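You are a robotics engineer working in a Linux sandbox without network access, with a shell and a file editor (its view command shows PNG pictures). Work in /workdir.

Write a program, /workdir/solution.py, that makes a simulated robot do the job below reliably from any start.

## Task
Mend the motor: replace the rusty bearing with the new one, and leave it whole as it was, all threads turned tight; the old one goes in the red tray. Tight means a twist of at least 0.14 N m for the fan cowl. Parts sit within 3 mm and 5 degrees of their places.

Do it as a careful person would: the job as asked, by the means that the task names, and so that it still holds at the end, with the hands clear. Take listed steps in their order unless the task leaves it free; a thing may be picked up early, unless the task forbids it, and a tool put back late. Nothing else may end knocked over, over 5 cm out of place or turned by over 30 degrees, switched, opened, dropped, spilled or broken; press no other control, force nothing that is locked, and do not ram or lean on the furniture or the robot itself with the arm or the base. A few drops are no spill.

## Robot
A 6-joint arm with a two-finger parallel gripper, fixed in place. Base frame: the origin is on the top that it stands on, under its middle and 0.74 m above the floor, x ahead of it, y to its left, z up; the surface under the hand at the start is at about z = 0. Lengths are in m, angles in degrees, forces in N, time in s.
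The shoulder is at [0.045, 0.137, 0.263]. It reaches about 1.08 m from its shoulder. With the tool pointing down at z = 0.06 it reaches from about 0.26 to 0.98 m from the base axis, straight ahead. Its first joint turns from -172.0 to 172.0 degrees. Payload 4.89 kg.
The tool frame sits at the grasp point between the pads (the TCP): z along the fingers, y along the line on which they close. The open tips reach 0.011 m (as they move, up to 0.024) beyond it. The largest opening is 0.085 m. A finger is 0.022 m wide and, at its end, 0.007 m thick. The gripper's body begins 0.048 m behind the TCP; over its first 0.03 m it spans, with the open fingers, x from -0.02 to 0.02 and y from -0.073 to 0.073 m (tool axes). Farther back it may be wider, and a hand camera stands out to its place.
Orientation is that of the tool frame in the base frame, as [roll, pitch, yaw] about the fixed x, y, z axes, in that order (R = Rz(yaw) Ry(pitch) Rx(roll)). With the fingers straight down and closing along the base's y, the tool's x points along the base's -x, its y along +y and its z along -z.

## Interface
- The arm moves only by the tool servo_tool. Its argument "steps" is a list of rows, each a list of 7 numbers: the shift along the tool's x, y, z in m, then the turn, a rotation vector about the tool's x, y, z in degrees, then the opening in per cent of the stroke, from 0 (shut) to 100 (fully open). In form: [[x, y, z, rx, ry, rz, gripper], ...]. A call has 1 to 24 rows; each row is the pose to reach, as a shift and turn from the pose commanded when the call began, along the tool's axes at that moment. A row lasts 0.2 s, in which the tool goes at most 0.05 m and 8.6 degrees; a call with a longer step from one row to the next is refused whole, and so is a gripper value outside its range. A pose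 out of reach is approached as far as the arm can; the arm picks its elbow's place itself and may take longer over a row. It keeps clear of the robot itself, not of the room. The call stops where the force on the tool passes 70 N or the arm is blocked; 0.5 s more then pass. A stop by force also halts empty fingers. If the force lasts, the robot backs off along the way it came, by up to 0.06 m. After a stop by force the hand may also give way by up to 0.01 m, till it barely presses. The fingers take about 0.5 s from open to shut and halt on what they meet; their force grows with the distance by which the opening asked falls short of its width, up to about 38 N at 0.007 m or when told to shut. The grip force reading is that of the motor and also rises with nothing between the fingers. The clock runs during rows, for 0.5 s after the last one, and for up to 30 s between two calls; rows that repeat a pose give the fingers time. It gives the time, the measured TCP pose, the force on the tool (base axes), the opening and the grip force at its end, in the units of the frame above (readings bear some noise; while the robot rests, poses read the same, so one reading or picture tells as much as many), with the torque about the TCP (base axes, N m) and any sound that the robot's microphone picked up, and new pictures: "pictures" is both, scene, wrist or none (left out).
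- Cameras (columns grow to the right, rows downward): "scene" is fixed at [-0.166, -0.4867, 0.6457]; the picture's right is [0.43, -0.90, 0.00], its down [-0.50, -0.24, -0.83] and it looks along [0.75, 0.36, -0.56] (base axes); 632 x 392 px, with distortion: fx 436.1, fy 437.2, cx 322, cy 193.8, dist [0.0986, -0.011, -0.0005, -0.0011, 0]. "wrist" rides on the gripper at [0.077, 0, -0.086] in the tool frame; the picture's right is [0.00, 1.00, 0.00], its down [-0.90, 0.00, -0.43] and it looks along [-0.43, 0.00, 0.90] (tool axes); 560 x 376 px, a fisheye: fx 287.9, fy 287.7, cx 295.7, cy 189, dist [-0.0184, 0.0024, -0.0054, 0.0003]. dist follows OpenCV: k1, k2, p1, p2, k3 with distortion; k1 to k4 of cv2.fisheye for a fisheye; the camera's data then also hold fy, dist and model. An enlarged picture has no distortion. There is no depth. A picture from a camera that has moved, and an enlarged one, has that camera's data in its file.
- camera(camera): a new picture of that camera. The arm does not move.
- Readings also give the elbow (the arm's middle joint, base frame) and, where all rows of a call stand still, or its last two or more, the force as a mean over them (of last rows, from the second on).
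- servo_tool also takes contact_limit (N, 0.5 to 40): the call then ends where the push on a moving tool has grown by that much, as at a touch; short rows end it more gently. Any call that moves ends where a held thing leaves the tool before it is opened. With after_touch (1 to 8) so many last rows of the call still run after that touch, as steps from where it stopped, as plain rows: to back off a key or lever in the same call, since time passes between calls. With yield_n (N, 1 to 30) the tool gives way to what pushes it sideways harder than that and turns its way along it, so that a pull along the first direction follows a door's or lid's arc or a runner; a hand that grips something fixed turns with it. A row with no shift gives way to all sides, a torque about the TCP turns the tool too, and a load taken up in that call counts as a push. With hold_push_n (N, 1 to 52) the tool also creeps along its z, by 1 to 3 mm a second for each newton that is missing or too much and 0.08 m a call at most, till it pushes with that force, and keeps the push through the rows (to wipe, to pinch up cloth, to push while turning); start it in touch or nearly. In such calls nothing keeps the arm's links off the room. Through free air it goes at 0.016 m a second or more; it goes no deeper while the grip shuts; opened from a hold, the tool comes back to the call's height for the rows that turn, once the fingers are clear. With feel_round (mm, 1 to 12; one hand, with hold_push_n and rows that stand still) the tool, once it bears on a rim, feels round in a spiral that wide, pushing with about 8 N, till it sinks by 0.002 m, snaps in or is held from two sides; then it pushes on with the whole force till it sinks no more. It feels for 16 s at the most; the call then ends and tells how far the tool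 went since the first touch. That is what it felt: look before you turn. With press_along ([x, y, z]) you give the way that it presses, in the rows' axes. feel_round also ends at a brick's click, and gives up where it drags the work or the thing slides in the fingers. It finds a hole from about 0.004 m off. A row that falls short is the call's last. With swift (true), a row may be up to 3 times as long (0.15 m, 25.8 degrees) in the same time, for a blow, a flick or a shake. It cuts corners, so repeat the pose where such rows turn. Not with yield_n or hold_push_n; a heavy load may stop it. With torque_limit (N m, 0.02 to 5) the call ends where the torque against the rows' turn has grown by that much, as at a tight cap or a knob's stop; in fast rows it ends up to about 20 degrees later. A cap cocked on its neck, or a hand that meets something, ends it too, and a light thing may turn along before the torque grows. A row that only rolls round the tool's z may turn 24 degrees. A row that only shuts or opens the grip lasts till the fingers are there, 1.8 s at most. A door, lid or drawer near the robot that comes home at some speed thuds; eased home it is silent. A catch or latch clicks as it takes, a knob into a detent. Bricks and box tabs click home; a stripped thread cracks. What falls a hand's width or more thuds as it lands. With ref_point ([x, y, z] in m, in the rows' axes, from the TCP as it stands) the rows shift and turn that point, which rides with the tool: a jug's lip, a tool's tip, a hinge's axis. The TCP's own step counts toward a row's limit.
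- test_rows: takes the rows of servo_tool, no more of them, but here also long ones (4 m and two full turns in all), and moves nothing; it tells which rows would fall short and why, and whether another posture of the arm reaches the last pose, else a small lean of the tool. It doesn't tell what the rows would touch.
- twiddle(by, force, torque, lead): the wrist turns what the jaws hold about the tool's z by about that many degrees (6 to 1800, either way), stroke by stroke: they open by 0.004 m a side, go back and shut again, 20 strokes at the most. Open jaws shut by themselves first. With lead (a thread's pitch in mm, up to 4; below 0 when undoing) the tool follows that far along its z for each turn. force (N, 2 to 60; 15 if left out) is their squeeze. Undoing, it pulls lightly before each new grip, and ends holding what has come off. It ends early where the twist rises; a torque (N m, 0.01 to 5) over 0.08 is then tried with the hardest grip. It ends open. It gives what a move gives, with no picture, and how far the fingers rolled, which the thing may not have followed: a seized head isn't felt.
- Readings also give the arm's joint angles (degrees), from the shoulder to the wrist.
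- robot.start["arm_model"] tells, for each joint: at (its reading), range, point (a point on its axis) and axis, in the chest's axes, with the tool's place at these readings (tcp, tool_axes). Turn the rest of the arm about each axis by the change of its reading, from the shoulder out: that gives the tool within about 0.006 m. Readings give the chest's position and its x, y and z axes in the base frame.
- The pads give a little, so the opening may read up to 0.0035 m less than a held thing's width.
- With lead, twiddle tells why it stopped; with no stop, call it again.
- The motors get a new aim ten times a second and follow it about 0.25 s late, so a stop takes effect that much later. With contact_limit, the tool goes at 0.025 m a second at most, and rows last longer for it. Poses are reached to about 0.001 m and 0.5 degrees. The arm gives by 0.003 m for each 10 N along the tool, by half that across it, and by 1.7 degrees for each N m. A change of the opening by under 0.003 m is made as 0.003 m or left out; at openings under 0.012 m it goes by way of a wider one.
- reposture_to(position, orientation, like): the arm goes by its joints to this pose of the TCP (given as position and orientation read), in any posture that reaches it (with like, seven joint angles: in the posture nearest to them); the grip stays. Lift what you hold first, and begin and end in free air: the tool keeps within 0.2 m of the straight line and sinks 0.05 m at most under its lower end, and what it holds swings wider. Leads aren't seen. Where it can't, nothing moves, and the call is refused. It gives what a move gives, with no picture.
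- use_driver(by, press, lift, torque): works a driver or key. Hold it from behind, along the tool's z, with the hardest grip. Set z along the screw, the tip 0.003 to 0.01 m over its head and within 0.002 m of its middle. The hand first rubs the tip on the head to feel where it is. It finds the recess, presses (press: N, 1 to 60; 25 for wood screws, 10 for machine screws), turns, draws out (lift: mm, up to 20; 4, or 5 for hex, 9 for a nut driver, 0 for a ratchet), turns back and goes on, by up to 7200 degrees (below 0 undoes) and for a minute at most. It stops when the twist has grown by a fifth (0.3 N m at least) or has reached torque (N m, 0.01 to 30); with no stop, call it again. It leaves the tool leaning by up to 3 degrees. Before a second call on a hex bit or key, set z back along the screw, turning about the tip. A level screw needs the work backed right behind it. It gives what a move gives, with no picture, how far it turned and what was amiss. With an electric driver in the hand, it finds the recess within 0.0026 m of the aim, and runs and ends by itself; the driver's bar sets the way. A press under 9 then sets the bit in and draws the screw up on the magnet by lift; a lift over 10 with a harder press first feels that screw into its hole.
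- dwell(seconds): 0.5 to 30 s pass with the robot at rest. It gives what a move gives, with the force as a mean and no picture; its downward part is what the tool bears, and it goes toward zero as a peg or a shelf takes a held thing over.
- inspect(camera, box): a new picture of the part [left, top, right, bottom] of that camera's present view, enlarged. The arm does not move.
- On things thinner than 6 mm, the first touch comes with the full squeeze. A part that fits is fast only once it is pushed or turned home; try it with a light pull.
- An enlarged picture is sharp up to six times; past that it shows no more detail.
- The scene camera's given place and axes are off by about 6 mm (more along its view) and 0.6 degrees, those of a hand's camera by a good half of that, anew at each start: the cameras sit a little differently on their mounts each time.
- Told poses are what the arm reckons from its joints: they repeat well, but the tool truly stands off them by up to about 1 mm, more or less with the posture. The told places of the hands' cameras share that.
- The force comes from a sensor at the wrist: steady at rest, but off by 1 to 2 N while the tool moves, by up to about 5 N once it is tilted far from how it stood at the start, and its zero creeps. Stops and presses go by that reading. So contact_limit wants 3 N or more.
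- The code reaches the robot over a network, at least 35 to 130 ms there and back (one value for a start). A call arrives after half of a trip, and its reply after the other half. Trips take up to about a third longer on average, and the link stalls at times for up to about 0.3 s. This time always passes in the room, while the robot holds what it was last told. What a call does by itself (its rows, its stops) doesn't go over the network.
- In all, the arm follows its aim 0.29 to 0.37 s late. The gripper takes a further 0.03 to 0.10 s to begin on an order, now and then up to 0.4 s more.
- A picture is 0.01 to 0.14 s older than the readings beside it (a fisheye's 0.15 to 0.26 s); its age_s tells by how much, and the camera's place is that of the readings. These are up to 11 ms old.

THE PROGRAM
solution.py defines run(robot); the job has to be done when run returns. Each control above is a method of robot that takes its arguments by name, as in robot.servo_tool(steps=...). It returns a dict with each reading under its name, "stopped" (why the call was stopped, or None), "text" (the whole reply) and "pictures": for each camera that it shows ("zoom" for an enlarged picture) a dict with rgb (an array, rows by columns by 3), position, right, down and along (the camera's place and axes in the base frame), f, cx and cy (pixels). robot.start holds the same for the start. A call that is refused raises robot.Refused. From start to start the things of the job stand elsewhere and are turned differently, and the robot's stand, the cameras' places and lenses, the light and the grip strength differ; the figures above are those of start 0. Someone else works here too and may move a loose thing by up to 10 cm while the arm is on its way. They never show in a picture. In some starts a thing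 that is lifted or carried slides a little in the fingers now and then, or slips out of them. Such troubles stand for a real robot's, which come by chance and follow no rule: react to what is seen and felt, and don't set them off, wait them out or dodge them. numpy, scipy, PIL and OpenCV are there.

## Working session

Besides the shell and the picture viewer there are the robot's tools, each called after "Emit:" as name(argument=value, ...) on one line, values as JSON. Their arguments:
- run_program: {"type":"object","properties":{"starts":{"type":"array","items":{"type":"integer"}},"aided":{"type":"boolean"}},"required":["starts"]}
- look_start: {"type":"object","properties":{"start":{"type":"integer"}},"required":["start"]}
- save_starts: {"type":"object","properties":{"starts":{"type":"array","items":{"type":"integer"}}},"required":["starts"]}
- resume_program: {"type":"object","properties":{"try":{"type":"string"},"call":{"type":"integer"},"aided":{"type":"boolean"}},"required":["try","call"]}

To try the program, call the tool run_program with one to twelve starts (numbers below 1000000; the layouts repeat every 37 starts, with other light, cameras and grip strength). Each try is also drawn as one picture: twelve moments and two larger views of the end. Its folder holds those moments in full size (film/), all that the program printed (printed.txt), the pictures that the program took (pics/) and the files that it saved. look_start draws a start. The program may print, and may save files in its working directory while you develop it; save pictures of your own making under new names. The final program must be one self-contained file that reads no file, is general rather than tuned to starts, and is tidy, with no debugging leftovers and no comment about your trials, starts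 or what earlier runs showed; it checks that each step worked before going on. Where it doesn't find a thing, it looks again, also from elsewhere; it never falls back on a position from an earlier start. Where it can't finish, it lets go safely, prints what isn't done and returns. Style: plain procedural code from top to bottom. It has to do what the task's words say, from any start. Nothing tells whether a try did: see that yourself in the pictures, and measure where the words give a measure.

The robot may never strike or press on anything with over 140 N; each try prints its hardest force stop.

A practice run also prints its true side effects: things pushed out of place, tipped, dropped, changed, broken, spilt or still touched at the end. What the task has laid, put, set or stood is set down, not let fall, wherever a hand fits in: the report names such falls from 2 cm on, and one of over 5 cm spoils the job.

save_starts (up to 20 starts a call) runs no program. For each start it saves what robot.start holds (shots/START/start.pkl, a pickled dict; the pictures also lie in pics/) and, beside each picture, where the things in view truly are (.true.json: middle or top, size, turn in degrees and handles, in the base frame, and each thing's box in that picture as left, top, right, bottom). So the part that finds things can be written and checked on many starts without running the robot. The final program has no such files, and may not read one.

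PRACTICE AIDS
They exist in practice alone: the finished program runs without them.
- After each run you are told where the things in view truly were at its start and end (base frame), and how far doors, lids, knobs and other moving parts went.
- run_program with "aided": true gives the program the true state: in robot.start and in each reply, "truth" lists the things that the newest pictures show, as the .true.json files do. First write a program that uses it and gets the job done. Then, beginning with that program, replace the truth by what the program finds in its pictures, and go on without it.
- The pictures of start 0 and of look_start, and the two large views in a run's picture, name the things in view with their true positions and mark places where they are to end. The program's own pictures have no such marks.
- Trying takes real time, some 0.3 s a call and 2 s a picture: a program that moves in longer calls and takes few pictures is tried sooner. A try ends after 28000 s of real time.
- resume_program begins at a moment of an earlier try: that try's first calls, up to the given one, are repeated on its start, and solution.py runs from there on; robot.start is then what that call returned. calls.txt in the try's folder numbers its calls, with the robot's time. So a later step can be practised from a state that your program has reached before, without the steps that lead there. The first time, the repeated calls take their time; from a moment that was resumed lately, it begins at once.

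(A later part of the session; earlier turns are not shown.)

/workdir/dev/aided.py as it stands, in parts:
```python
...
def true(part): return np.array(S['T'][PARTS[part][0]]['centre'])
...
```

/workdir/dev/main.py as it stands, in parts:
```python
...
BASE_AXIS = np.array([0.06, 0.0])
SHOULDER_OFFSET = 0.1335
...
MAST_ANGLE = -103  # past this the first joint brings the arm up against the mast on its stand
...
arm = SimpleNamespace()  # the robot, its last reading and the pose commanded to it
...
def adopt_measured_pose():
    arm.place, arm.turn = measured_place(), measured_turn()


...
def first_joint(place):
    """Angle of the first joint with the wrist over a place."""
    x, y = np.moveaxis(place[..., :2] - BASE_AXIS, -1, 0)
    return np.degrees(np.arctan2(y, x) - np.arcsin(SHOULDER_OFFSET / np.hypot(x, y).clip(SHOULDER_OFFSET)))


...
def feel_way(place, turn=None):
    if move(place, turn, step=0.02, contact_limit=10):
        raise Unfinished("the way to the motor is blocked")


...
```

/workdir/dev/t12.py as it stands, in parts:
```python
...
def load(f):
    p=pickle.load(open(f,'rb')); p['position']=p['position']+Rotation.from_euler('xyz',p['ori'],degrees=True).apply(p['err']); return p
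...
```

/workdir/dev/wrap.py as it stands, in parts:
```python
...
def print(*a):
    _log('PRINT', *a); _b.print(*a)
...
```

View /workdir/runs/061_start27/film.png

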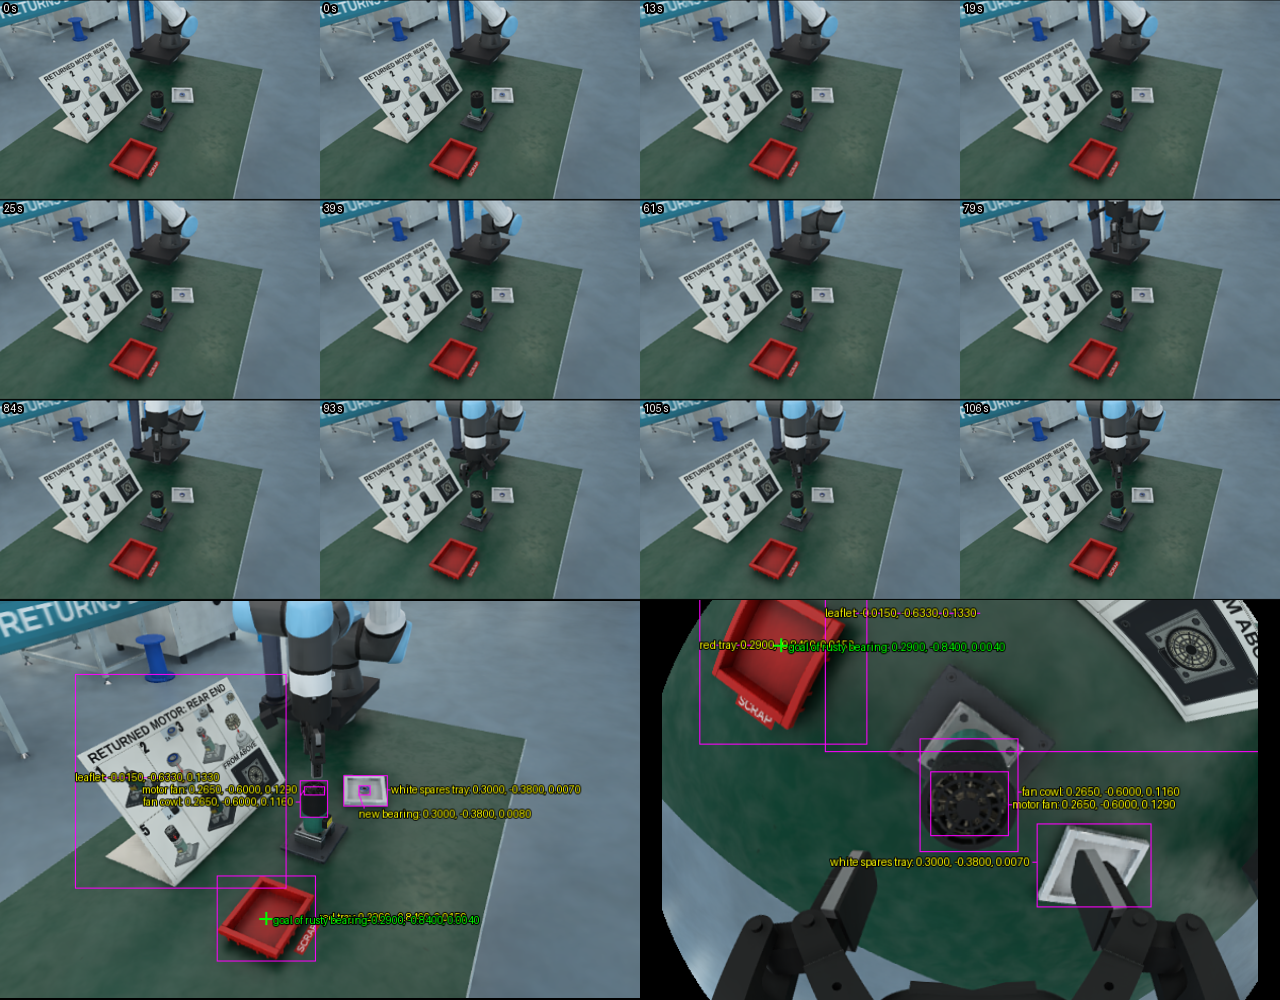

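Emit:
run_program(starts=[27,2020,2001,2003])

```text
start 27: the program ran to its end; ended at 712 s after 297 calls; force stops 0; side effects: none; picture: runs/062_start27/film.png
truly, at the start (base frame, m): new bearing middle [0.3, -0.38, 0.008], turned 113.0 degrees; motor fan middle [0.265, -0.6, 0.129], turned 90.0 degrees; fan cowl middle [0.265, -0.6, 0.116], turned 90.0 degrees; red tray top [0.29, -0.84, 0.004], turned 90.0 degrees; leaflet middle [-0.015, -0.633, 0.133], turned 88.0 degrees
truly, at the end (base frame, m): motor fan middle [0.265, -0.6, 0.129], turned 88.0 degrees; fan cowl middle [0.265, -0.6, 0.116], turned -88.0 degrees; rusty bearing middle [0.291, -0.841, 0.008], turned 90.0 degrees; red tray top [0.29, -0.84, 0.004], turned 90.0 degrees; leaflet middle [-0.015, -0.633, 0.133], turned 88.0 degrees; white spares tray middle [0.3, -0.38, 0.007], turned 113.0 degrees; red tray middle [0.29, -0.84, 0.015], turned 90.0 degrees
The motor is mended and the rusty bearing lies in the red tray.

start 2020: the program ran to its end; ended at 699 s after 284 calls; force stops 0; side effects: none; picture: runs/062_start2020/film.png
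truly, at the start (base frame, m): new bearing middle [0.748, -0.168, 0.009], turned -36.0 degrees; motor fan middle [0.5, -0.165, 0.129], turned 0.0 degrees; fan cowl middle [0.5, -0.165, 0.116], turned 0.0 degrees; red tray top [0.26, -0.19, 0.004], turned 0.0 degrees; leaflet middle [0.413, 0.059, 0.133], turned -2.0 degrees; white spares tray middle [0.748, -0.168, 0.007], turned -36.0 degrees
truly, at the end (base frame, m): motor fan middle [0.5, -0.165, 0.129], turned -2.0 degrees; fan cowl middle [0.5, -0.165, 0.116], turned -1.0 degrees; rusty bearing middle [0.26, -0.186, 0.009], turned -104.0 degrees; red tray top [0.26, -0.19, 0.004], turned 0.0 degrees; leaflet middle [0.459, 0.044, 0.133], turned -2.0 degrees; red tray middle [0.26, -0.19, 0.015], turned 0.0 degrees; white spares tray middle [0.748, -0.168, 0.007], turned -36.0 degrees
The motor is mended and the rusty bearing lies in the red tray.

start 2001: the program ran to its end; ended at 704 s after 286 calls; force stops 0; side effects: none; picture: runs/062_start2001/film.png
truly, at the start (base frame, m): new bearing middle [0.564, -0.345, 0.009], turned -28.0 degrees; motor fan middle [0.45, -0.215, 0.129], turned 0.0 degrees; fan cowl middle [0.45, -0.215, 0.116], turned 0.0 degrees; red tray top [0.21, -0.24, 0.004], turned 0.0 degrees; leaflet middle [0.409, 0.007, 0.133], turned 4.0 degrees
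truly, at the end (base frame, m): motor fan middle [0.45, -0.215, 0.129], turned 0.0 degrees; fan cowl middle [0.45, -0.215, 0.116], turned 3.0 degrees; rusty bearing middle [0.221, -0.239, 0.009], turned -77.0 degrees; red tray top [0.21, -0.24, 0.004], turned 0.0 degrees; leaflet middle [0.418, -0.035, 0.133], turned 14.0 degrees; white spares tray middle [0.563, -0.345, 0.007], turned -28.0 degrees; red tray middle [0.21, -0.24, 0.015], turned 0.0 degrees
The motor is mended and the rusty bearing lies in the red tray.

start 2003: the program ran to its end; ended at 721 s after 295 calls; force stops 0; side effects: none; picture: runs/062_start2003/film.png
truly, at the start (base frame, m): new bearing middle [0.725, -0.275, 0.009], turned 36.0 degrees; motor fan middle [0.5, -0.215, 0.129], turned 0.0 degrees; fan cowl middle [0.5, -0.215, 0.116], turned 0.0 degrees; red tray top [0.26, -0.24, 0.004], turned 0.0 degrees
truly, at the end (base frame, m): motor fan middle [0.5, -0.215, 0.129], turned 0.0 degrees; fan cowl middle [0.5, -0.215, 0.116], turned -3.0 degrees; rusty bearing middle [0.26, -0.244, 0.009], turned -82.0 degrees; red tray top [0.26, -0.24, 0.004], turned 0.0 degrees; leaflet middle [0.46, 0.036, 0.133], turned -4.0 degrees; red tray middle [0.26, -0.24, 0.015], turned 0.0 degrees; white spares tray middle [0.725, -0.275, 0.007], turned 36.0 degrees
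The motor is mended and the rusty bearing lies in the red tray.
```

```bash
cd /workdir; cmp dev/main.py solution.py && echo same; cp dev/main.py dev/main_v7.py; python -c "print(2020%37,2001%37,2003%37)"; cat dev/t21.py
```

```text
same
22 3 5
import re,sys,glob
for f in sorted(glob.glob(sys.argv[1])):
    print('==',f); hist=[]
    for l in open(f):
        m=re.match(r'(\d+) (\S+) t=(\S+) p=\[(.*?)\].*j1=(\S+) j2=(\S+)',l)
        if m: hist.append((m[1],m[2],m[3],m[4],float(m[5]),float(m[6])))
        m=re.match(r'\s+true leaflet \[(.*?)\]',l)
        if m:
            print('  leaflet',m[1],'| last',hist[-1:], '| min j1',min([h[4] for h in hist],default=None),'max j2',max([h[5] for h in hist],default=None)); hist=[]
```

```bash
cd /workdir; for d in runs/*; do k=${d##*start}; if [[ $k =~ ^[0-9]+$ ]] && [ $((k%37)) = 22 ] && [ -f $d/log.txt ]; then python dev/t21.py $d/log.txt; fi; done
```

```text
== runs/049_start59/log.txt
  leaflet 0.413, 0.059, 0.133 | last [] | min j1 None max j2 None
  leaflet 0.431, 0.051, 0.133 | last [('3', 'find_motor>approach', '8.7', '0.4849, -0.1491, 0.3602', -36.7, -7.3)] | min j1 -36.7 max j2 4.6
  leaflet 0.433, 0.051, 0.133 | last [('37', 'take>unscrew', '134.3', '0.5004, -0.1647, 0.1377', -37.3, 13.0)] | min j1 -37.4 max j2 44.3
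  leaflet 0.456, 0.044, 0.133 | last [('42', 'park>set_down>go_over', '145.3', '0.6528, -0.3368, 0.21', -40.9, 30.9)] | min j1 -52.9 max j2 30.9
  leaflet 0.458, 0.044, 0.133 | last [('68', 'park>set_down>go_over', '199.5', '0.5084, -0.4064, 0.0533', -55.0, 36.2)] | min j1 -55.0 max j2 44.5
  leaflet 0.46, 0.044, 0.133 | last [('213', 'refit>put_on_shaft>go_over', '476.9', '0.5006, -0.1651, 0.21', -37.2, 5.0)] | min j1 -55.2 max j2 49.7
== runs/057_start1021/log.txt
  leaflet 0.413, 0.059, 0.133 | last [] | min j1 None max j2 None
  leaflet 0.431, 0.052, 0.133 | last [('3', 'find_motor>approach>feel_way', '17.5', '0.4994, -0.1653, 0.3602', -37.2, -4.4)] | min j1 -37.2 max j2 -4.4
== runs/061_start1021/log.txt
  leaflet 0.413, 0.059, 0.133 | last [] | min j1 None max j2 None
  leaflet 0.431, 0.052, 0.133 | last [('3', 'find_motor>approach>feel_way', '17.5', '0.4999, -0.1654, 0.3603', -37.2, -4.3)] | min j1 -37.2 max j2 -4.3
```

View /workdir/runs/062_start2020/film.png

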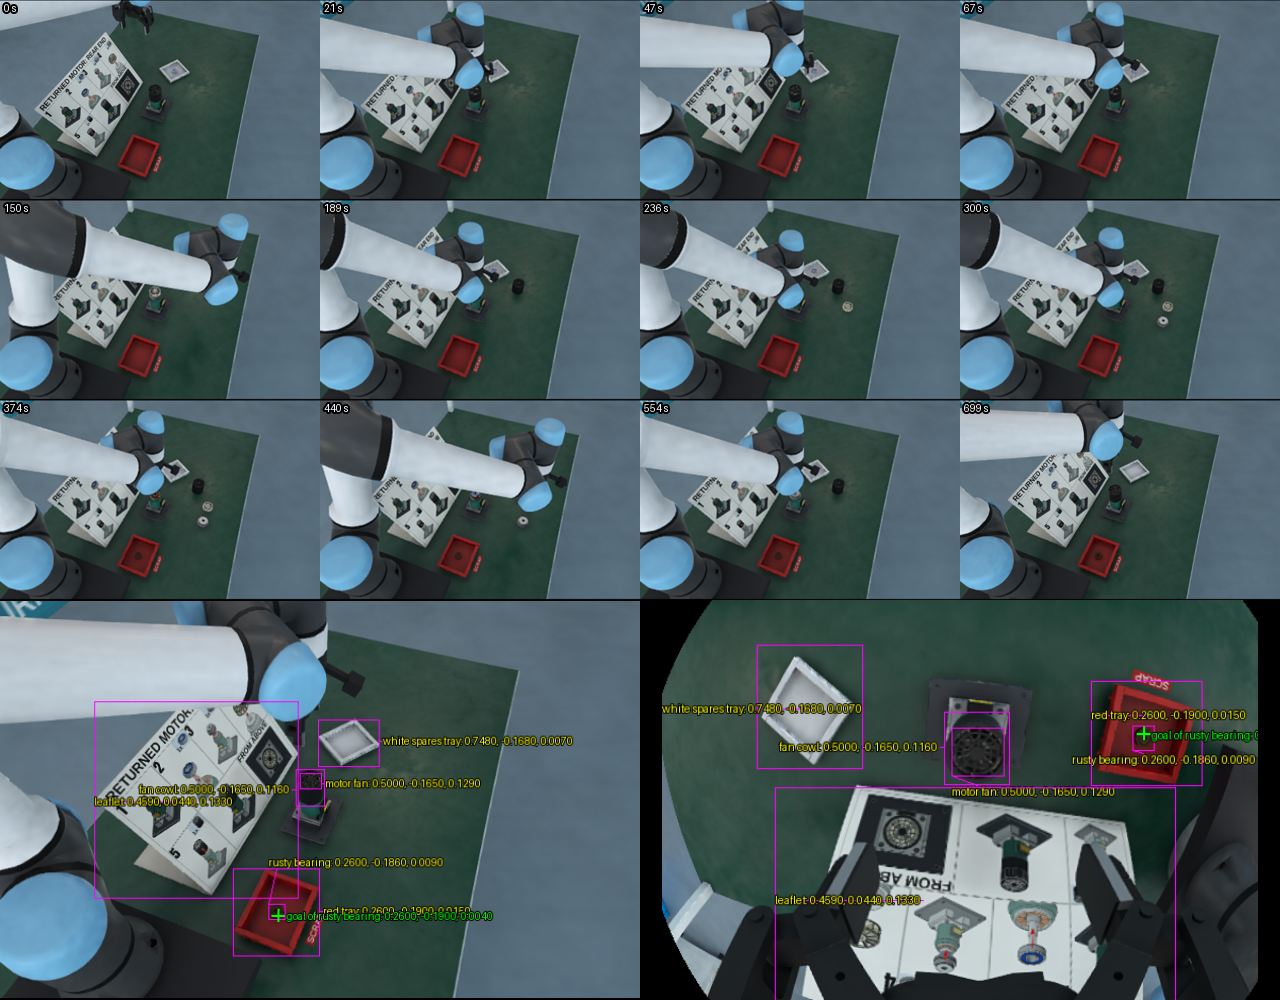

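```bash
cd /workdir; for d in runs/*; do k=${d##*start}; if [[ $k =~ ^[0-9]+$ ]] && { [ $((k%37)) = 22 ] || [ $((k%37)) = 3 ]; }; then echo "$d lay $((k%37)) $(grep -h 'least_angle = max' $d/solution.py | head -1) $(ls $d | grep -c pkl) $(tail -1 $d/printed.txt | cut -c1-80)"; fi; done; ls runs | sed 's/_start.*//' | uniq -c | tail -20 | tr '\n' ' '
```

```text
runs/012_start3 lay 3  42 stopped in row 2: the force on the tool passed its limit at 85 N (the readings a
runs/015_start3 lay 3  50 The motor is mended and the rusty bearing lies in the red tray.
runs/016_start40 lay 3  57 The motor is mended and the rusty bearing lies in the red tray.
runs/017_start77 lay 3  43 DROP rusty bearing v 0.05 d 0.16 tilt0 0 -> (np.float64(0.135), np.float64(0.111
runs/019_start3 lay 3  56 The motor is mended and the rusty bearing lies in the red tray.
runs/044_start114 lay 3  57 The motor is mended and the rusty bearing lies in the red tray.
runs/045_start114 lay 3         arm.least_angle = max(MAST_ANGLE, first_joint(bench.motor) - 18) 57 The motor is mended and the rusty bearing lies in the red tray.
runs/045_start151 lay 3         arm.least_angle = max(MAST_ANGLE, first_joint(bench.motor) - 18) 55 The motor is mended and the rusty bearing lies in the red tray.
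runs/046_start114 lay 3         arm.least_angle = max(MAST_ANGLE, first_joint(bench.motor) - 18) 59 The motor is mended and the rusty bearing lies in the red tray.
runs/046_start151 lay 3         arm.least_angle = max(MAST_ANGLE, first_joint(bench.motor) - 18) 55 The motor is mended and the rusty bearing lies in the red tray.
runs/048_start22 lay 22         arm.least_angle = max(MAST_ANGLE, first_joint(bench.motor) - 18) 0 The motor is mended and the rusty bearing lies in the red tray.
runs/049_start59 lay 22         arm.least_angle = max(MAST_ANGLE, first_joint(bench.motor) - 18) 67 The motor is mended and the rusty bearing lies in the red tray.
runs/057_start1021 lay 22         arm.least_angle = max(MAST_ANGLE, first_joint(bench.motor) - 18) 5 Stopped: approach test over. Not done: park the fan cowl, park the fan, park the
runs/061_start1021 lay 22         arm.least_angle = max(MAST_ANGLE, first_joint(bench.motor) - 18) 5 Stopped: approach test over. Not done: park the fan cowl, park the fan, park the
runs/062_start2001 lay 3         arm.least_angle = max(MAST_ANGLE, first_joint(bench.motor) - 18) 0 The motor is mended and the rusty bearing lies in the red tray.
runs/062_start2020 lay 22         arm.least_angle = max(MAST_ANGLE, first_joint(bench.motor) - 18) 0 The motor is mended and the rusty bearing lies in the red tray.
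      6 035      12 036       1 037       1 038       1 039       1 040       1 041       1 042       1 043      12 044       8 045      12 046       8 047       6 048       6 049       6 050       2 052      12 057      12 061       4 062 
```

```bash
cd /workdir; cat dev/t19.py; for d in runs/*; do k=${d##*start}; if [[ $k =~ ^[0-9]+$ ]] && [ $((k%37)) = 3 ] && [ -f $d/log.txt ]; then python dev/t21.py $d/log.txt; fi; done | cut -c1-200 | tail -50
```

```text
import glob,re,sys,numpy as np
for f in sorted(glob.glob('runs/*/log.txt'),key=lambda f:(int(f.split('start')[1].split('/')[0])%37,f)):
    L=open(f).read().split('\n'); out=[];last=None
    for l in L:
        m=re.match(r'\d+ (\S+) t=(\S+) p=\[(.*?)\]',l)
        if m: last=(m[2],m[3])
        m=re.match(r'\s+true leaflet \[(.*?)\]',l)
        if m: out.append((np.array([float(x) for x in m[1].split(',')])[:2],last))
    if len(out)>1:
        k=int(f.split('start')[1].split('/')[0])
        print(k%37,f.split('/')[1],out[0][0],'->',out[-1][0],round(np.linalg.norm(out[0][0]-out[-1][0]),3),[o[1] and o[1][0] for o in out])
  leaflet 0.424, -0.046, 0.133 | last [] | min j1 None max j2 None
  leaflet 0.422, -0.05, 0.135 | last [] | min j1 None max j2 None
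  leaflet 0.421, -0.052, 0.137 | last [] | min j1 None max j2 None
  leaflet 0.418, -0.049, 0.136 | last [] | min j1 None max j2 None
  leaflet 0.416, -0.047, 0.135 | last [] | min j1 None max j2 None
  leaflet 0.414, -0.044, 0.133 | last [] | min j1 None max j2 None
== runs/044_start114/log.txt
  leaflet 0.409, 0.007, 0.133 | last [] | min j1 None max j2 None
  leaflet 0.418, -0.009, 0.133 | last [] | min j1 None max j2 None
  leaflet 0.418, -0.011, 0.133 | last [] | min j1 None max j2 None
  leaflet 0.419, -0.023, 0.133 | last [] | min j1 None max j2 None
  leaflet 0.416, -0.04, 0.133 | last [] | min j1 None max j2 None
  leaflet 0.416, -0.042, 0.133 | last [] | min j1 None max j2 None
  leaflet 0.414, -0.05, 0.134 | last [] | min j1 None max j2 None
  leaflet 0.414, -0.053, 0.136 | last [] | min j1 None max j2 None
  leaflet 0.413, -0.055, 0.138 | last [] | min j1 None max j2 None
  leaflet 0.411, -0.054, 0.138 | last [] | min j1 None max j2 None
  leaflet 0.41, -0.051, 0.136 | last [] | min j1 None max j2 None
  leaflet 0.408, -0.049, 0.134 | last [] | min j1 None max j2 None
  leaflet 0.408, -0.047, 0.133 | last [] | min j1 None max j2 None
== runs/045_start114/log.txt
  leaflet 0.409, 0.007, 0.133 | last [] | min j1 None max j2 None
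  leaflet 0.417, -0.009, 0.133 | last [] | min j1 None max j2 None
  leaflet 0.417, -0.011, 0.133 | last [] | min j1 None max j2 None
  leaflet 0.418, -0.023, 0.133 | last [] | min j1 None max j2 None
  leaflet 0.417, -0.033, 0.133 | last [] | min j1 None max j2 None
  leaflet 0.418, -0.035, 0.133 | last [] | min j1 None max j2 None
== runs/045_start151/log.txt
  leaflet 0.409, 0.007, 0.133 | last [] | min j1 None max j2 None
  leaflet 0.416, -0.005, 0.133 | last [] | min j1 None max j2 None
  leaflet 0.417, -0.008, 0.133 | last [] | min j1 None max j2 None
  leaflet 0.417, -0.011, 0.133 | last [] | min j1 None max j2 None
  leaflet 0.418, -0.023, 0.133 | last [] | min j1 None max j2 None
  leaflet 0.417, -0.032, 0.133 | last [] | min j1 None max j2 None
  leaflet 0.417, -0.034, 0.133 | last [] | min j1 None max j2 None
== runs/046_start114/log.txt
  leaflet 0.409, 0.007, 0.133 | last [] | min j1 None max j2 None
  leaflet 0.417, -0.009, 0.133 | last [] | min j1 None max j2 None
  leaflet 0.417, -0.011, 0.133 | last [] | min j1 None max j2 None
  leaflet 0.419, -0.023, 0.133 | last [] | min j1 None max j2 None
  leaflet 0.418, -0.032, 0.133 | last [] | min j1 None max j2 None
  leaflet 0.418, -0.034, 0.133 | last [] | min j1 None max j2 None
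== runs/046_start151/log.txt
  leaflet 0.409, 0.007, 0.133 | last [] | min j1 None max j2 None
  leaflet 0.416, -0.005, 0.133 | last [] | min j1 None max j2 None
  leaflet 0.417, -0.008, 0.133 | last [] | min j1 None max j2 None
  leaflet 0.417, -0.01, 0.133 | last [] | min j1 None max j2 None
  leaflet 0.418, -0.023, 0.133 | last [] | min j1 None max j2 None
  leaflet 0.417, -0.032, 0.133 | last [] | min j1 None max j2 None
  leaflet 0.417, -0.034, 0.133 | last [] | min j1 None max j2 None
```

```bash
cd /workdir; ls -d runs/05[0-9]* runs/06*; for d in runs/05[0-6]*; do echo "$d $(grep -h 'least_angle = max' $d/solution.py | head -1)"; done; for d in runs/051* runs/052* runs/053*; do [ -f $d/log.txt ] && python dev/t21.py $d/log.txt; done | cut -c1-220
```

```text
runs/050_start26
runs/050_start27
runs/050_start28
runs/050_start29
runs/050_start30
runs/050_start31
runs/052_start101
runs/052_start27
runs/057_start1004
runs/057_start101
runs/057_start1013
runs/057_start1021
runs/057_start1040
runs/057_start1042
runs/057_start1044
runs/057_start27
runs/057_start303
runs/057_start47
runs/057_start51
runs/057_start63
runs/061_start1004
runs/061_start101
runs/061_start1021
runs/061_start1040
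runs/061_start1228
runs/061_start1302
runs/061_start1321
runs/061_start1484
runs/061_start1840
runs/061_start27
runs/061_start51
runs/061_start63
runs/062_start2001
runs/062_start2003
runs/062_start2020
runs/062_start27
runs/050_start26         arm.least_angle = max(MAST_ANGLE, first_joint(bench.motor) - 18)
runs/050_start27         arm.least_angle = max(MAST_ANGLE, first_joint(bench.motor) - 18)
runs/050_start28         arm.least_angle = max(MAST_ANGLE, first_joint(bench.motor) - 18)
runs/050_start29         arm.least_angle = max(MAST_ANGLE, first_joint(bench.motor) - 18)
runs/050_start30         arm.least_angle = max(MAST_ANGLE, first_joint(bench.motor) - 18)
runs/050_start31         arm.least_angle = max(MAST_ANGLE, first_joint(bench.motor) - 18)
runs/052_start101         arm.least_angle = max(MAST_ANGLE, first_joint(bench.motor) - 18)
runs/052_start27         arm.least_angle = max(MAST_ANGLE, first_joint(bench.motor) - 18)
== runs/052_start101/log.txt
  leaflet -0.014, -0.633, 0.133 | last [] | min j1 None max j2 None
== runs/052_start27/log.txt
  leaflet -0.015, -0.633, 0.133 | last [] | min j1 None max j2 None
```

```bash
cd /workdir; python - <<'EOF'
import glob,json,numpy as np
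seen={}
for d in sorted(glob.glob('shots/*')):
    k=int(d.split('/')[1])
    for f in glob.glob(d+'/pics/*true.json'):
        for x in json.load(open(f))['things']:
            seen.setdefault(k%37,{})[x['name']]=x
print(seen[22].get('leaflet')); print(seen[22].get('red tray'))
for l in sorted(seen):
    s=seen[l]
    if 'fan cowl' in s:
        m=np.array(s['fan cowl']['centre'][:2]); a=np.radians(s['fan cowl']['yaw']); al=np.array([np.cos(a),np.sin(a)]); fr=np.array([al[1],-al[0]])
        c=m-0.21*al-0.33*fr
        lf=s.get('leaflet')
        print(l,m,round(np.degrees(a)),'cornerdist',round(np.linalg.norm(c-[0.06,0]),3), lf and (lf['centre'],lf['yaw']), s.get('new bearing',{}).get('centre'))
EOF
```

```text
{'name': 'leaflet', 'centre': [0.413, 0.059, 0.133], 'size': [0.42, 0.193, 0.265], 'yaw': -2.0, 'tilt': 0, 'foot_top_z': [0.0, 0.265], 'box': [305, 33, 529, 265]}
{'name': 'red tray', 'top': [0.26, -0.19, 0.004], 'size': [0.116, 0.096], 'yaw': 0.0}
0 [ 0.55  -0.165] 0 cornerdist 0.325 ([0.619, 0.054, 0.133], -2.0) [0.768, -0.273, 0.009]
1 [ 0.55  -0.215] 0 cornerdist 0.303 ([0.54, -0.027, 0.133], -5.0) [0.737, -0.341, 0.009]
2 [ 0.55  -0.115] 0 cornerdist 0.353 ([0.499, 0.119, 0.133], 10.0) [0.613, -0.275, 0.009]
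3 [ 0.45  -0.215] 0 cornerdist 0.214 ([0.409, 0.007, 0.133], 4.0) [0.564, -0.345, 0.009]
4 [ 0.265 -0.6  ] 90 cornerdist 0.82 ([-0.044, -0.599, 0.133], 87.0) [0.328, -0.384, 0.008]
5 [ 0.5   -0.215] 0 cornerdist 0.257 None [0.725, -0.275, 0.009]
6 [ 0.343 -0.435] -45 cornerdist 0.372 ([0.537, -0.251, 0.133], -46.0) [0.407, -0.625, 0.009]
7 [ 0.165 -0.6  ] 90 cornerdist 0.841 ([-0.068, -0.476, 0.133], 73.0) [0.268, -0.371, 0.008]
8 [ 0.45  -0.215] 0 cornerdist 0.214 ([0.465, 0.039, 0.133], -3.0) [0.616, -0.207, 0.009]
9 [ 0.6   -0.165] 0 cornerdist 0.369 ([0.534, 0.099, 0.133], -4.0) [0.77, -0.136, 0.009]
10 [ 0.6   -0.165] 0 cornerdist 0.369 ([0.535, 0.067, 0.133], 2.0) [0.773, -0.119, 0.009]
11 [ 0.55  -0.285] -180 cornerdist 0.932 ([0.577, -0.519, 0.133], 179.0) [0.396, -0.328, 0.009]
12 [ 0.55  -0.115] 0 cornerdist 0.353 ([0.598, 0.111, 0.133], 19.0) [0.718, -0.225, 0.009]
13 [ 0.5   -0.215] 0 cornerdist 0.257 None [0.692, -0.305, 0.009]
14 [ 0.272 -0.435] -45 cornerdist 0.302 ([0.487, -0.347, 0.133], -52.0) [0.331, -0.68, 0.009]
15 [ 0.55  -0.285] -180 cornerdist 0.932 None [0.346, -0.33, 0.009]
16 [ 0.55  -0.285] -180 cornerdist 0.932 ([0.424, -0.485, 0.133], -179.0) [0.31, -0.278, 0.009]
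17 [ 0.55  -0.165] 0 cornerdist 0.325 ([0.589, 0.04, 0.133], 17.0) [0.728, -0.209, 0.009]
18 [ 0.343 -0.435] -45 cornerdist 0.372 ([0.609, -0.353, 0.133], -37.0) [0.459, -0.659, 0.009]
19 [ 0.6   -0.065] 0 cornerdist 0.423 ([0.559, 0.121, 0.133], -9.0) [0.788, -0.229, 0.009]
20 [ 0.55  -0.115] 0 cornerdist 0.353 ([0.589, 0.063, 0.133], 7.0) [0.724, -0.248, 0.009]
21 [ 0.6   -0.235] -180 cornerdist 0.939 None [0.402, -0.263, 0.009]
22 [ 0.5   -0.165] 0 cornerdist 0.283 ([0.413, 0.059, 0.133], -2.0) [0.748, -0.168, 0.009]
23 [ 0.45  -0.215] 0 cornerdist 0.214 ([0.563, 0.081, 0.133], -1.0) [0.617, -0.118, 0.009]
24 [ 0.343 -0.435] -45 cornerdist 0.372 ([0.609, -0.328, 0.133], -64.0) [0.465, -0.546, 0.009]
25 [ 0.272 -0.435] -45 cornerdist 0.302 ([0.489, -0.375, 0.133], -57.0) [0.228, -0.604, 0.009]
26 [ 0.216 -0.55 ] 90 cornerdist 0.78 ([-0.039, -0.677, 0.133], 111.0) [0.358, -0.478, 0.008]
27 [ 0.265 -0.6  ] 90 cornerdist 0.82 ([-0.014, -0.633, 0.133], 88.0) [0.3, -0.38, 0.008]
28 [ 0.55  -0.115] 0 cornerdist 0.353 ([0.418, 0.083, 0.133], -7.0) [0.771, -0.209, 0.009]
29 [ 0.6   -0.165] 0 cornerdist 0.369 ([0.715, 0.009, 0.133], 3.0) [0.715, -0.289, 0.009]
30 [ 0.6   -0.165] 0 cornerdist 0.369 ([0.608, 0.085, 0.133], -18.0) [0.774, -0.297, 0.009]
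31 [ 0.5   -0.215] 0 cornerdist 0.257 None [0.674, -0.17, 0.009]
```

```bash
cd /workdir; grep -h "least_angle =" runs/*/solution.py | sort | uniq -c; ls -d runs/048* runs/049*; awk '/j1=/{match($0,/j1=[-0-9.]+/); j=substr($0,RSTART+3,RLENGTH-3); if (j<-44) print} /true leaflet/{print}' runs/049_start59/log.txt | cut -c1-210 | head -70
```

```text
     76         arm.least_angle = max(MAST_ANGLE, first_joint(bench.motor) - 18)
    152     arm.least_angle = MAST_ANGLE
runs/048_start20
runs/048_start21
runs/048_start22
runs/048_start23
runs/048_start24
runs/048_start25
runs/049_start190
runs/049_start57
runs/049_start58
runs/049_start59
runs/049_start60
runs/049_start62
      true leaflet [0.413, 0.059, 0.133] tilt 0
2 find_motor>approach t=2.0 p=[0.5897, -0.0575, 0.3529] o=[180.0, 0.1, -180.0] F=[0.0, 0.0, -0.3] Mz=0.0 w=0.085 j6=-20.8 j1=-20.8 j2=4.6 
3 find_motor>approach t=8.7 p=[0.4849, -0.1491, 0.3602] o=[180.0, 0.1, -180.0] F=[-0.1, 0.4, 0.2] Mz=0.01 w=0.085 j6=-36.7 j1=-36.7 j2=-7.3 
      true leaflet [0.431, 0.051, 0.133] tilt 0
4 find_motor>go_over t=13.8 p=[0.4852, -0.1502, 0.3204] o=[-180.0, 0.3, 23.2] F=[-0.1, 0.1, 0.8] Mz=0.03 w=0.085 j6=120.2 j1=-36.6 j2=-5.5 
6 find_motor>calibrate>go_over t=15.8 p=[0.4984, -0.1655, 0.2106] o=[179.8, 0.0, 22.7] F=[-0.2, 0.2, 0.7] Mz=0.02 w=0.085 j6=120.0 j1=-37.2 j2=4.6 
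8 calibrate>go_over>rise t=17.4 p=[0.4983, -0.1655, 0.2106] o=[179.8, 0.0, 22.7] F=[-0.4, 0.4, 0.5] Mz=0.02 w=0.085 j6=120.0 j1=-37.2 j2=4.6 
9 find_motor>calibrate>go_over t=21.7 p=[0.4984, -0.1662, 0.2101] o=[-179.9, 0.1, 142.6] F=[0.3, 0.0, 0.6] Mz=0.01 w=0.085 j6=0.1 j1=-37.3 j2=4.7 
11 find_motor>calibrate>go_over t=26.2 p=[0.4986, -0.166, 0.2098] o=[-179.9, 0.1, -97.3] F=[0.2, 0.0, 0.6] Mz=0.0 w=0.085 j6=-120.1 j1=-37.4 j2=4.7 
13 survey>turn_round>go_over t=28.4 p=[0.5004, -0.1641, 0.36] o=[179.9, 0.0, -96.8] F=[0.0, 0.1, 0.4] Mz=0.0 w=0.085 j6=-120.2 j1=-37.0 j2=-4.3 
15 survey>turn_round>go_over t=32.8 p=[0.5, -0.1649, 0.3596] o=[179.9, 0.1, 142.9] F=[0.2, 0.2, 0.4] Mz=0.01 w=0.085 j6=-0.1 j1=-37.2 j2=-4.4 
17 survey>turn_round>go_over t=37.1 p=[0.5001, -0.1649, 0.3603] o=[180.0, 0.0, 23.0] F=[0.1, 0.4, 0.3] Mz=0.02 w=0.085 j6=119.9 j1=-37.1 j2=-4.3 
19 search_bench>viewpoints>go_over t=42.3 p=[0.5008, -0.1646, 0.2572] o=[-179.9, -0.2, -162.9] F=[0.4, 0.1, 0.4] Mz=0.02 w=0.085 j6=-54.0 j1=-36.9 j2=1.0 
20 search_bench>viewpoints>go_over t=45.5 p=[0.5001, -0.1645, 0.2095] o=[179.7, 0.0, -84.0] F=[-0.2, 0.2, 0.8] Mz=0.02 w=0.085 j6=-133.0 j1=-37.0 j2=5.0 
23 search_bench>look_around>go_over t=48.5 p=[0.7482, -0.168, 0.2103] o=[179.7, 0.0, -84.0] F=[-0.3, 0.0, 0.8] Mz=0.01 w=0.085 j6=-120.6 j1=-24.6 j2=34.3 
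24 search_bench>look_around>go_over t=55.1 p=[0.7481, -0.1682, 0.0725] o=[179.7, 0.0, -84.0] F=[0.1, 0.1, 0.7] Mz=0.04 w=0.085 j6=-120.6 j1=-24.6 j2=44.3 
26 take>open_to t=56.6 p=[0.7481, -0.1682, 0.0725] o=[179.7, 0.0, -84.0] F=[0.0, -0.1, 0.7] Mz=0.03 w=0.085 j6=-120.6 j1=-24.6 j2=44.3 
27 look_on_motor>go_over>rise t=59.1 p=[0.7482, -0.168, 0.2101] o=[179.7, 0.0, -84.0] F=[0.0, 0.6, 0.4] Mz=-0.01 w=0.085 j6=-120.6 j1=-24.6 j2=34.3 
28 take>look_on_motor>go_over t=61.6 p=[0.5002, -0.1646, 0.2095] o=[-180.0, 0.1, -84.0] F=[0.1, 0.1, 0.1] Mz=0.0 w=0.085 j6=-133.1 j1=-37.1 j2=5.0 
29 take>look_on_motor>go_over t=63.0 p=[0.5005, -0.1647, 0.2039] o=[-180.0, 0.1, -84.0] F=[0.1, 0.1, 1.1] Mz=0.02 w=0.085 j6=-133.1 j1=-37.1 j2=5.5 
31 take>grasp>open_to t=64.6 p=[0.5005, -0.1647, 0.2039] o=[-180.0, 0.1, -84.0] F=[0.3, 0.1, 0.9] Mz=0.01 w=0.0811 j6=-133.1 j1=-37.1 j2=5.5 
32 grasp>reach_round>go_over t=65.9 p=[0.5005, -0.1647, 0.2039] o=[-180.0, 0.1, -84.0] F=[0.0, 0.1, 1.0] Mz=0.01 w=0.0811 j6=-133.1 j1=-37.1 j2=5.5 
33 grasp>reach_round>go_over t=68.2 p=[0.5001, -0.1647, 0.1729] o=[-180.0, 0.1, -84.0] F=[0.3, 0.5, 0.4] Mz=0.03 w=0.0811 j6=-133.1 j1=-37.1 j2=8.7 
34 grasp>reach_round>lower t=71.8 p=[0.5002, -0.1648, 0.1282] o=[-180.0, 0.1, -84.0] F=[-0.1, 0.1, 1.3] Mz=0.02 w=0.0811 j6=-133.1 j1=-37.1 j2=14.2 
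36 take>grasp>open_to t=73.5 p=[0.5002, -0.1649, 0.1287] o=[-180.0, 0.0, -84.0] F=[-0.1, 0.0, 1.4] Mz=0.02 w=0.0562 j6=-133.1 j1=-37.1 j2=14.1 
37 take>unscrew t=134.3 p=[0.5004, -0.1647, 0.1377] o=[-179.8, 0.6, -64.5] F=[-0.1, -0.2, 0.2] Mz=0.0 w=0.0562 j6=-152.8 j1=-37.3 j2=13.0 fingers rolled: -740.0 | strokes: 5 | stopped: it has come off its threa
      true leaflet [0.433, 0.051, 0.133] tilt 0
38 take>rise t=137.8 p=[0.5005, -0.1645, 0.1929] o=[-179.8, 0.6, -64.5] F=[-0.4, 0.4, 0.1] Mz=0.01 w=0.0562 j6=-152.8 j1=-37.3 j2=6.7 
39 take>rise t=139.1 p=[0.5003, -0.1642, 0.2098] o=[-179.8, 0.6, -64.5] F=[-0.3, 0.5, -0.2] Mz=0.01 w=0.0562 j6=-152.8 j1=-37.3 j2=5.0 
42 park>set_down>go_over t=145.3 p=[0.6528, -0.3368, 0.21] o=[180.0, 0.0, -83.4] F=[-0.2, 0.0, -0.2] Mz=0.02 w=0.0562 j6=-137.5 j1=-40.9 j2=30.9 
      true leaflet [0.456, 0.044, 0.133] tilt 0
43 park>set_down>go_over t=152.0 p=[0.653, -0.3369, 0.0698] o=[180.0, -0.1, -83.4] F=[0.0, 0.3, 0.7] Mz=0.03 w=0.0562 j6=-137.5 j1=-40.9 j2=41.7 
44 park>set_down>lower t=155.9 p=[0.6534, -0.3373, 0.0417] o=[-179.9, 0.1, -83.4] F=[-0.5, 0.4, 1.4] Mz=0.03 w=0.0562 j6=-137.6 j1=-41.0 j2=44.5 stopped in row 17: the force on the tool changed by as much as wa
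45 set_down>release>open_to t=157.4 p=[0.6535, -0.3373, 0.0416] o=[-179.9, 0.1, -83.9] F=[-0.4, 0.2, 0.8] Mz=0.02 w=0.0718 j6=-137.1 j1=-41.0 j2=44.5 
46 set_down>release>rise t=159.3 p=[0.6535, -0.3371, 0.116] o=[-179.9, 0.1, -83.9] F=[0.0, 0.1, 0.2] Mz=0.0 w=0.0718 j6=-137.1 j1=-41.0 j2=37.7 
48 take>open_to t=161.1 p=[0.6535, -0.3371, 0.1159] o=[-179.9, 0.1, -83.9] F=[-0.3, 0.0, 0.4] Mz=0.0 w=0.085 j6=-137.1 j1=-41.0 j2=37.7 
49 look_on_motor>go_over>rise t=163.2 p=[0.6533, -0.3368, 0.2092] o=[-179.9, 0.1, -83.9] F=[0.0, 0.6, 0.1] Mz=0.0 w=0.085 j6=-137.1 j1=-41.0 j2=31.0 
50 take>look_on_motor>go_over t=165.5 p=[0.5002, -0.1652, 0.2096] o=[-179.9, 0.1, -83.9] F=[0.5, -0.1, 0.3] Mz=0.03 w=0.085 j6=-133.3 j1=-37.2 j2=4.9 
51 take>look_on_motor>go_over t=167.1 p=[0.5004, -0.1651, 0.1965] o=[-179.9, 0.1, -83.9] F=[-0.1, 0.1, 0.8] Mz=0.01 w=0.085 j6=-133.3 j1=-37.2 j2=6.2 
53 take>grasp>open_to t=169.3 p=[0.5004, -0.1654, 0.1954] o=[-179.9, 0.1, -83.9] F=[-0.3, -0.1, 0.7] Mz=0.02 w=0.0714 j6=-133.3 j1=-37.2 j2=6.3 
54 grasp>reach_round>go_over t=170.6 p=[0.5004, -0.1654, 0.1954] o=[-179.9, 0.1, -83.9] F=[-0.4, 0.0, 0.9] Mz=0.01 w=0.0714 j6=-133.3 j1=-37.2 j2=6.3 
55 grasp>reach_round>go_over t=171.9 p=[0.5001, -0.1649, 0.1909] o=[-179.9, 0.1, -83.9] F=[-0.1, 0.2, 0.8] Mz=0.04 w=0.0714 j6=-133.3 j1=-37.2 j2=6.8 
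56 grasp>reach_round>lower t=175.4 p=[0.5004, -0.1652, 0.1459] o=[-179.9, 0.1, -83.9] F=[0.1, 0.1, 0.5] Mz=0.03 w=0.0714 j6=-133.3 j1=-37.2 j2=11.9 
58 take>grasp>open_to t=177.3 p=[0.5004, -0.1652, 0.1461] o=[-179.9, 0.1, -83.8] F=[-0.2, 0.1, 0.9] Mz=0.04 w=0.0456 j6=-133.3 j1=-37.2 j2=11.9 
59 take>pull_off t=178.8 p=[0.5004, -0.1652, 0.1461] o=[-179.9, 0.1, -83.8] F=[0.6, -0.5, -8.6] Mz=0.04 w=0.0456 j6=-133.3 j1=-37.2 j2=11.9 
60 take>pull_off t=180.4 p=[0.5004, -0.1652, 0.1462] o=[-179.9, 0.1, -83.8] F=[1.3, -1.1, -18.4] Mz=0.04 w=0.0456 j6=-133.3 j1=-37.2 j2=11.8 
61 take>pull_off t=181.9 p=[0.5005, -0.1652, 0.1554] o=[-179.9, 0.1, -83.9] F=[-0.7, 0.8, 0.7] Mz=-0.01 w=0.0456 j6=-133.3 j1=-37.2 j2=10.8 heard: pop
62 take>rise t=184.0 p=[0.5006, -0.1653, 0.1763] o=[-179.9, 0.1, -83.9] F=[-0.2, 0.3, 0.2] Mz=0.0 w=0.0456 j6=-133.3 j1=-37.2 j2=8.4 
63 take>rise t=185.7 p=[0.5007, -0.1653, 0.21] o=[-179.9, 0.1, -83.9] F=[0.2, 0.4, 0.4] Mz=-0.01 w=0.0456 j6=-133.3 j1=-37.2 j2=5.0 
      true leaflet [0.458, 0.044, 0.133] tilt 0
75 take>look_on_motor>go_over t=213.5 p=[0.499, -0.1648, 0.2095] o=[-179.9, -0.2, -83.9] F=[-0.1, -0.1, 0.6] Mz=0.01 w=0.085 j6=-133.3 j1=-37.2 j2=4.8 
76 take>look_on_motor>go_over t=214.9 p=[0.5005, -0.1644, 0.2103] o=[-179.9, -0.1, -83.9] F=[-0.4, 0.3, 0.5] Mz=0.01 w=0.085 j6=-133.1 j1=-37.0 j2=4.8 
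77 take>look_on_motor>go_over t=216.8 p=[0.5006, -0.1645, 0.1902] o=[-179.9, -0.1, -83.9] F=[-0.2, 0.4, 0.9] Mz=0.02 w=0.085 j6=-133.1 j1=-37.0 j2=6.9 
79 take>grasp>open_to t=218.5 p=[0.5007, -0.1645, 0.1903] o=[179.6, 0.1, -83.9] F=[-0.3, 0.5, 0.9] Mz=0.03 w=0.0753 j6=-133.0 j1=-36.9 j2=7.1 
80 grasp>reach_round>go_over t=219.8 p=[0.5007, -0.1646, 0.1903] o=[179.6, 0.1, -83.9] F=[-0.3, 0.6, 0.9] Mz=0.03 w=0.0753 j6=-133.0 j1=-36.9 j2=7.1 
81 grasp>reach_round>go_over t=222.0 p=[0.5008, -0.1646, 0.1636] o=[179.7, 0.1, -83.9] F=[-0.1, 0.1, 0.4] Mz=0.02 w=0.0753 j6=-133.0 j1=-36.9 j2=10.0 
82 grasp>reach_round>lower t=225.5 p=[0.5008, -0.1647, 0.1184] o=[179.6, 0.1, -83.9] F=[0.0, 0.0, 0.8] Mz=0.04 w=0.0753 j6=-133.1 j1=-36.9 j2=15.6 
84 take>grasp>open_to t=227.2 p=[0.5004, -0.1648, 0.1188] o=[179.6, 0.0, -83.9] F=[-0.2, 0.6, 0.9] Mz=0.02 w=0.0495 j6=-133.0 j1=-36.9 j2=15.6 
85 take>pull_off t=228.7 p=[0.5004, -0.1648, 0.1188] o=[179.6, 0.0, -83.9] F=[0.8, -0.4, -8.7] Mz=0.03 w=0.0495 j6=-133.0 j1=-36.9 j2=15.5 
86 take>pull_off t=230.2 p=[0.5009, -0.1652, 0.1244] o=[179.7, 0.0, -83.9] F=[-0.7, 0.7, 0.0] Mz=0.0 w=0.0495 j6=-133.0 j1=-37.0 j2=14.8 heard: pop
87 take>rise t=233.5 p=[0.5005, -0.1651, 0.1766] o=[179.6, 0.0, -83.9] F=[-0.3, 0.5, 0.0] Mz=0.01 w=0.0495 j6=-133.1 j1=-37.0 j2=8.5 
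88 take>rise t=235.0 p=[0.5006, -0.1651, 0.2101] o=[179.6, 0.0, -83.9] F=[0.0, 0.2, -0.1] Mz=0.0 w=0.0495 j6=-133.1 j1=-37.0 j2=5.1 
101 take>look_on_motor>go_over t=273.4 p=[0.5445, -0.2744, 0.2109] o=[180.0, 0.0, 157.8] F=[0.0, 0.1, 0.2] Mz=0.0 w=0.0846 j6=-21.2 j1=-43.5 j2=15.8 
102 take>look_on_motor>go_over t=277.5 p=[0.5014, -0.1649, 0.2102] o=[-180.0, -0.1, -84.0] F=[0.2, 0.3, 1.0] Mz=0.01 w=0.0846 j6=-133.0 j1=-37.0 j2=5.0 
103 take>look_on_motor>go_over t=278.8 p=[0.5, -0.1656, 0.2101] o=[-180.0, -0.1, -84.0] F=[-0.1, -0.1, 1.0] Mz=0.01 w=0.0846 j6=-133.1 j1=-37.1 j2=4.9 
104 take>look_on_motor>go_over t=280.8 p=[0.4993, -0.1653, 0.19] o=[-180.0, -0.1, -84.0] F=[0.1, 0.0, 0.9] Mz=0.03 w=0.0846 j6=-133.1 j1=-37.1 j2=6.8 
106 take>grasp>open_to t=282.5 p=[0.4992, -0.1653, 0.1901] o=[-179.8, 0.3, -84.0] F=[-0.1, 0.1, 0.6] Mz=0.02 w=0.055 j6=-133.4 j1=-37.4 j2=6.8 
107 grasp>reach_round>go_over t=283.9 p=[0.4993, -0.1653, 0.1901] o=[-179.8, 0.3, -84.0] F=[-0.2, 0.1, 0.9] Mz=0.01 w=0.055 j6=-133.4 j1=-37.4 j2=6.8 
108 grasp>reach_round>go_over t=285.6 p=[0.4993, -0.1655, 0.1737] o=[-179.8, 0.3, -84.0] F=[-0.3, 0.2, 1.2] Mz=0.03 w=0.055 j6=-133.4 j1=-37.4 j2=8.6 
109 grasp>reach_round>lower t=289.2 p=[0.4996, -0.1655, 0.1285] o=[-179.8, 0.3, -84.0] F=[0.0, 0.4, 0.8] Mz=0.01 w=0.055 j6=-133.4 j1=-37.4 j2=14.1 
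```

```bash
cd /workdir; cat dev/main.py > solution.py; cat >> solution.py <<'EOF'


def run(robot):
    vars(arm).update(robot=robot, reading=robot.start, opening=100.0, held=None, snapped=False,
                     camera_error=np.zeros(3), least_angle=MAST_ANGLE)
    adopt_measured_pose()
    def leaf():
        t = robot.camera(camera="scene")["truth"] + robot.camera(camera="wrist")["truth"]
        x = [x for x in t if x["name"] == "leaflet"]
        return (np.array(x[0]["centre"]), x[0]["yaw"]) if x else (np.full(3, np.nan), None)
    first = leaf()[0]
    a0 = int(min(first_joint(arm.place), -24))
    for a in range(a0, -76, -3):
        az = np.radians(a) + np.arcsin(SHOULDER_OFFSET / 0.5)
        xy = BASE_AXIS + 0.5 * np.array([np.cos(az), np.sin(az)])
        feel_way([*xy, 0.35])
        c, yaw = leaf()
        print(arm.reading["joint angles"][:2], c, yaw, round(float(np.linalg.norm(c - first)), 4))
EOF
```

```text
(no output)
```

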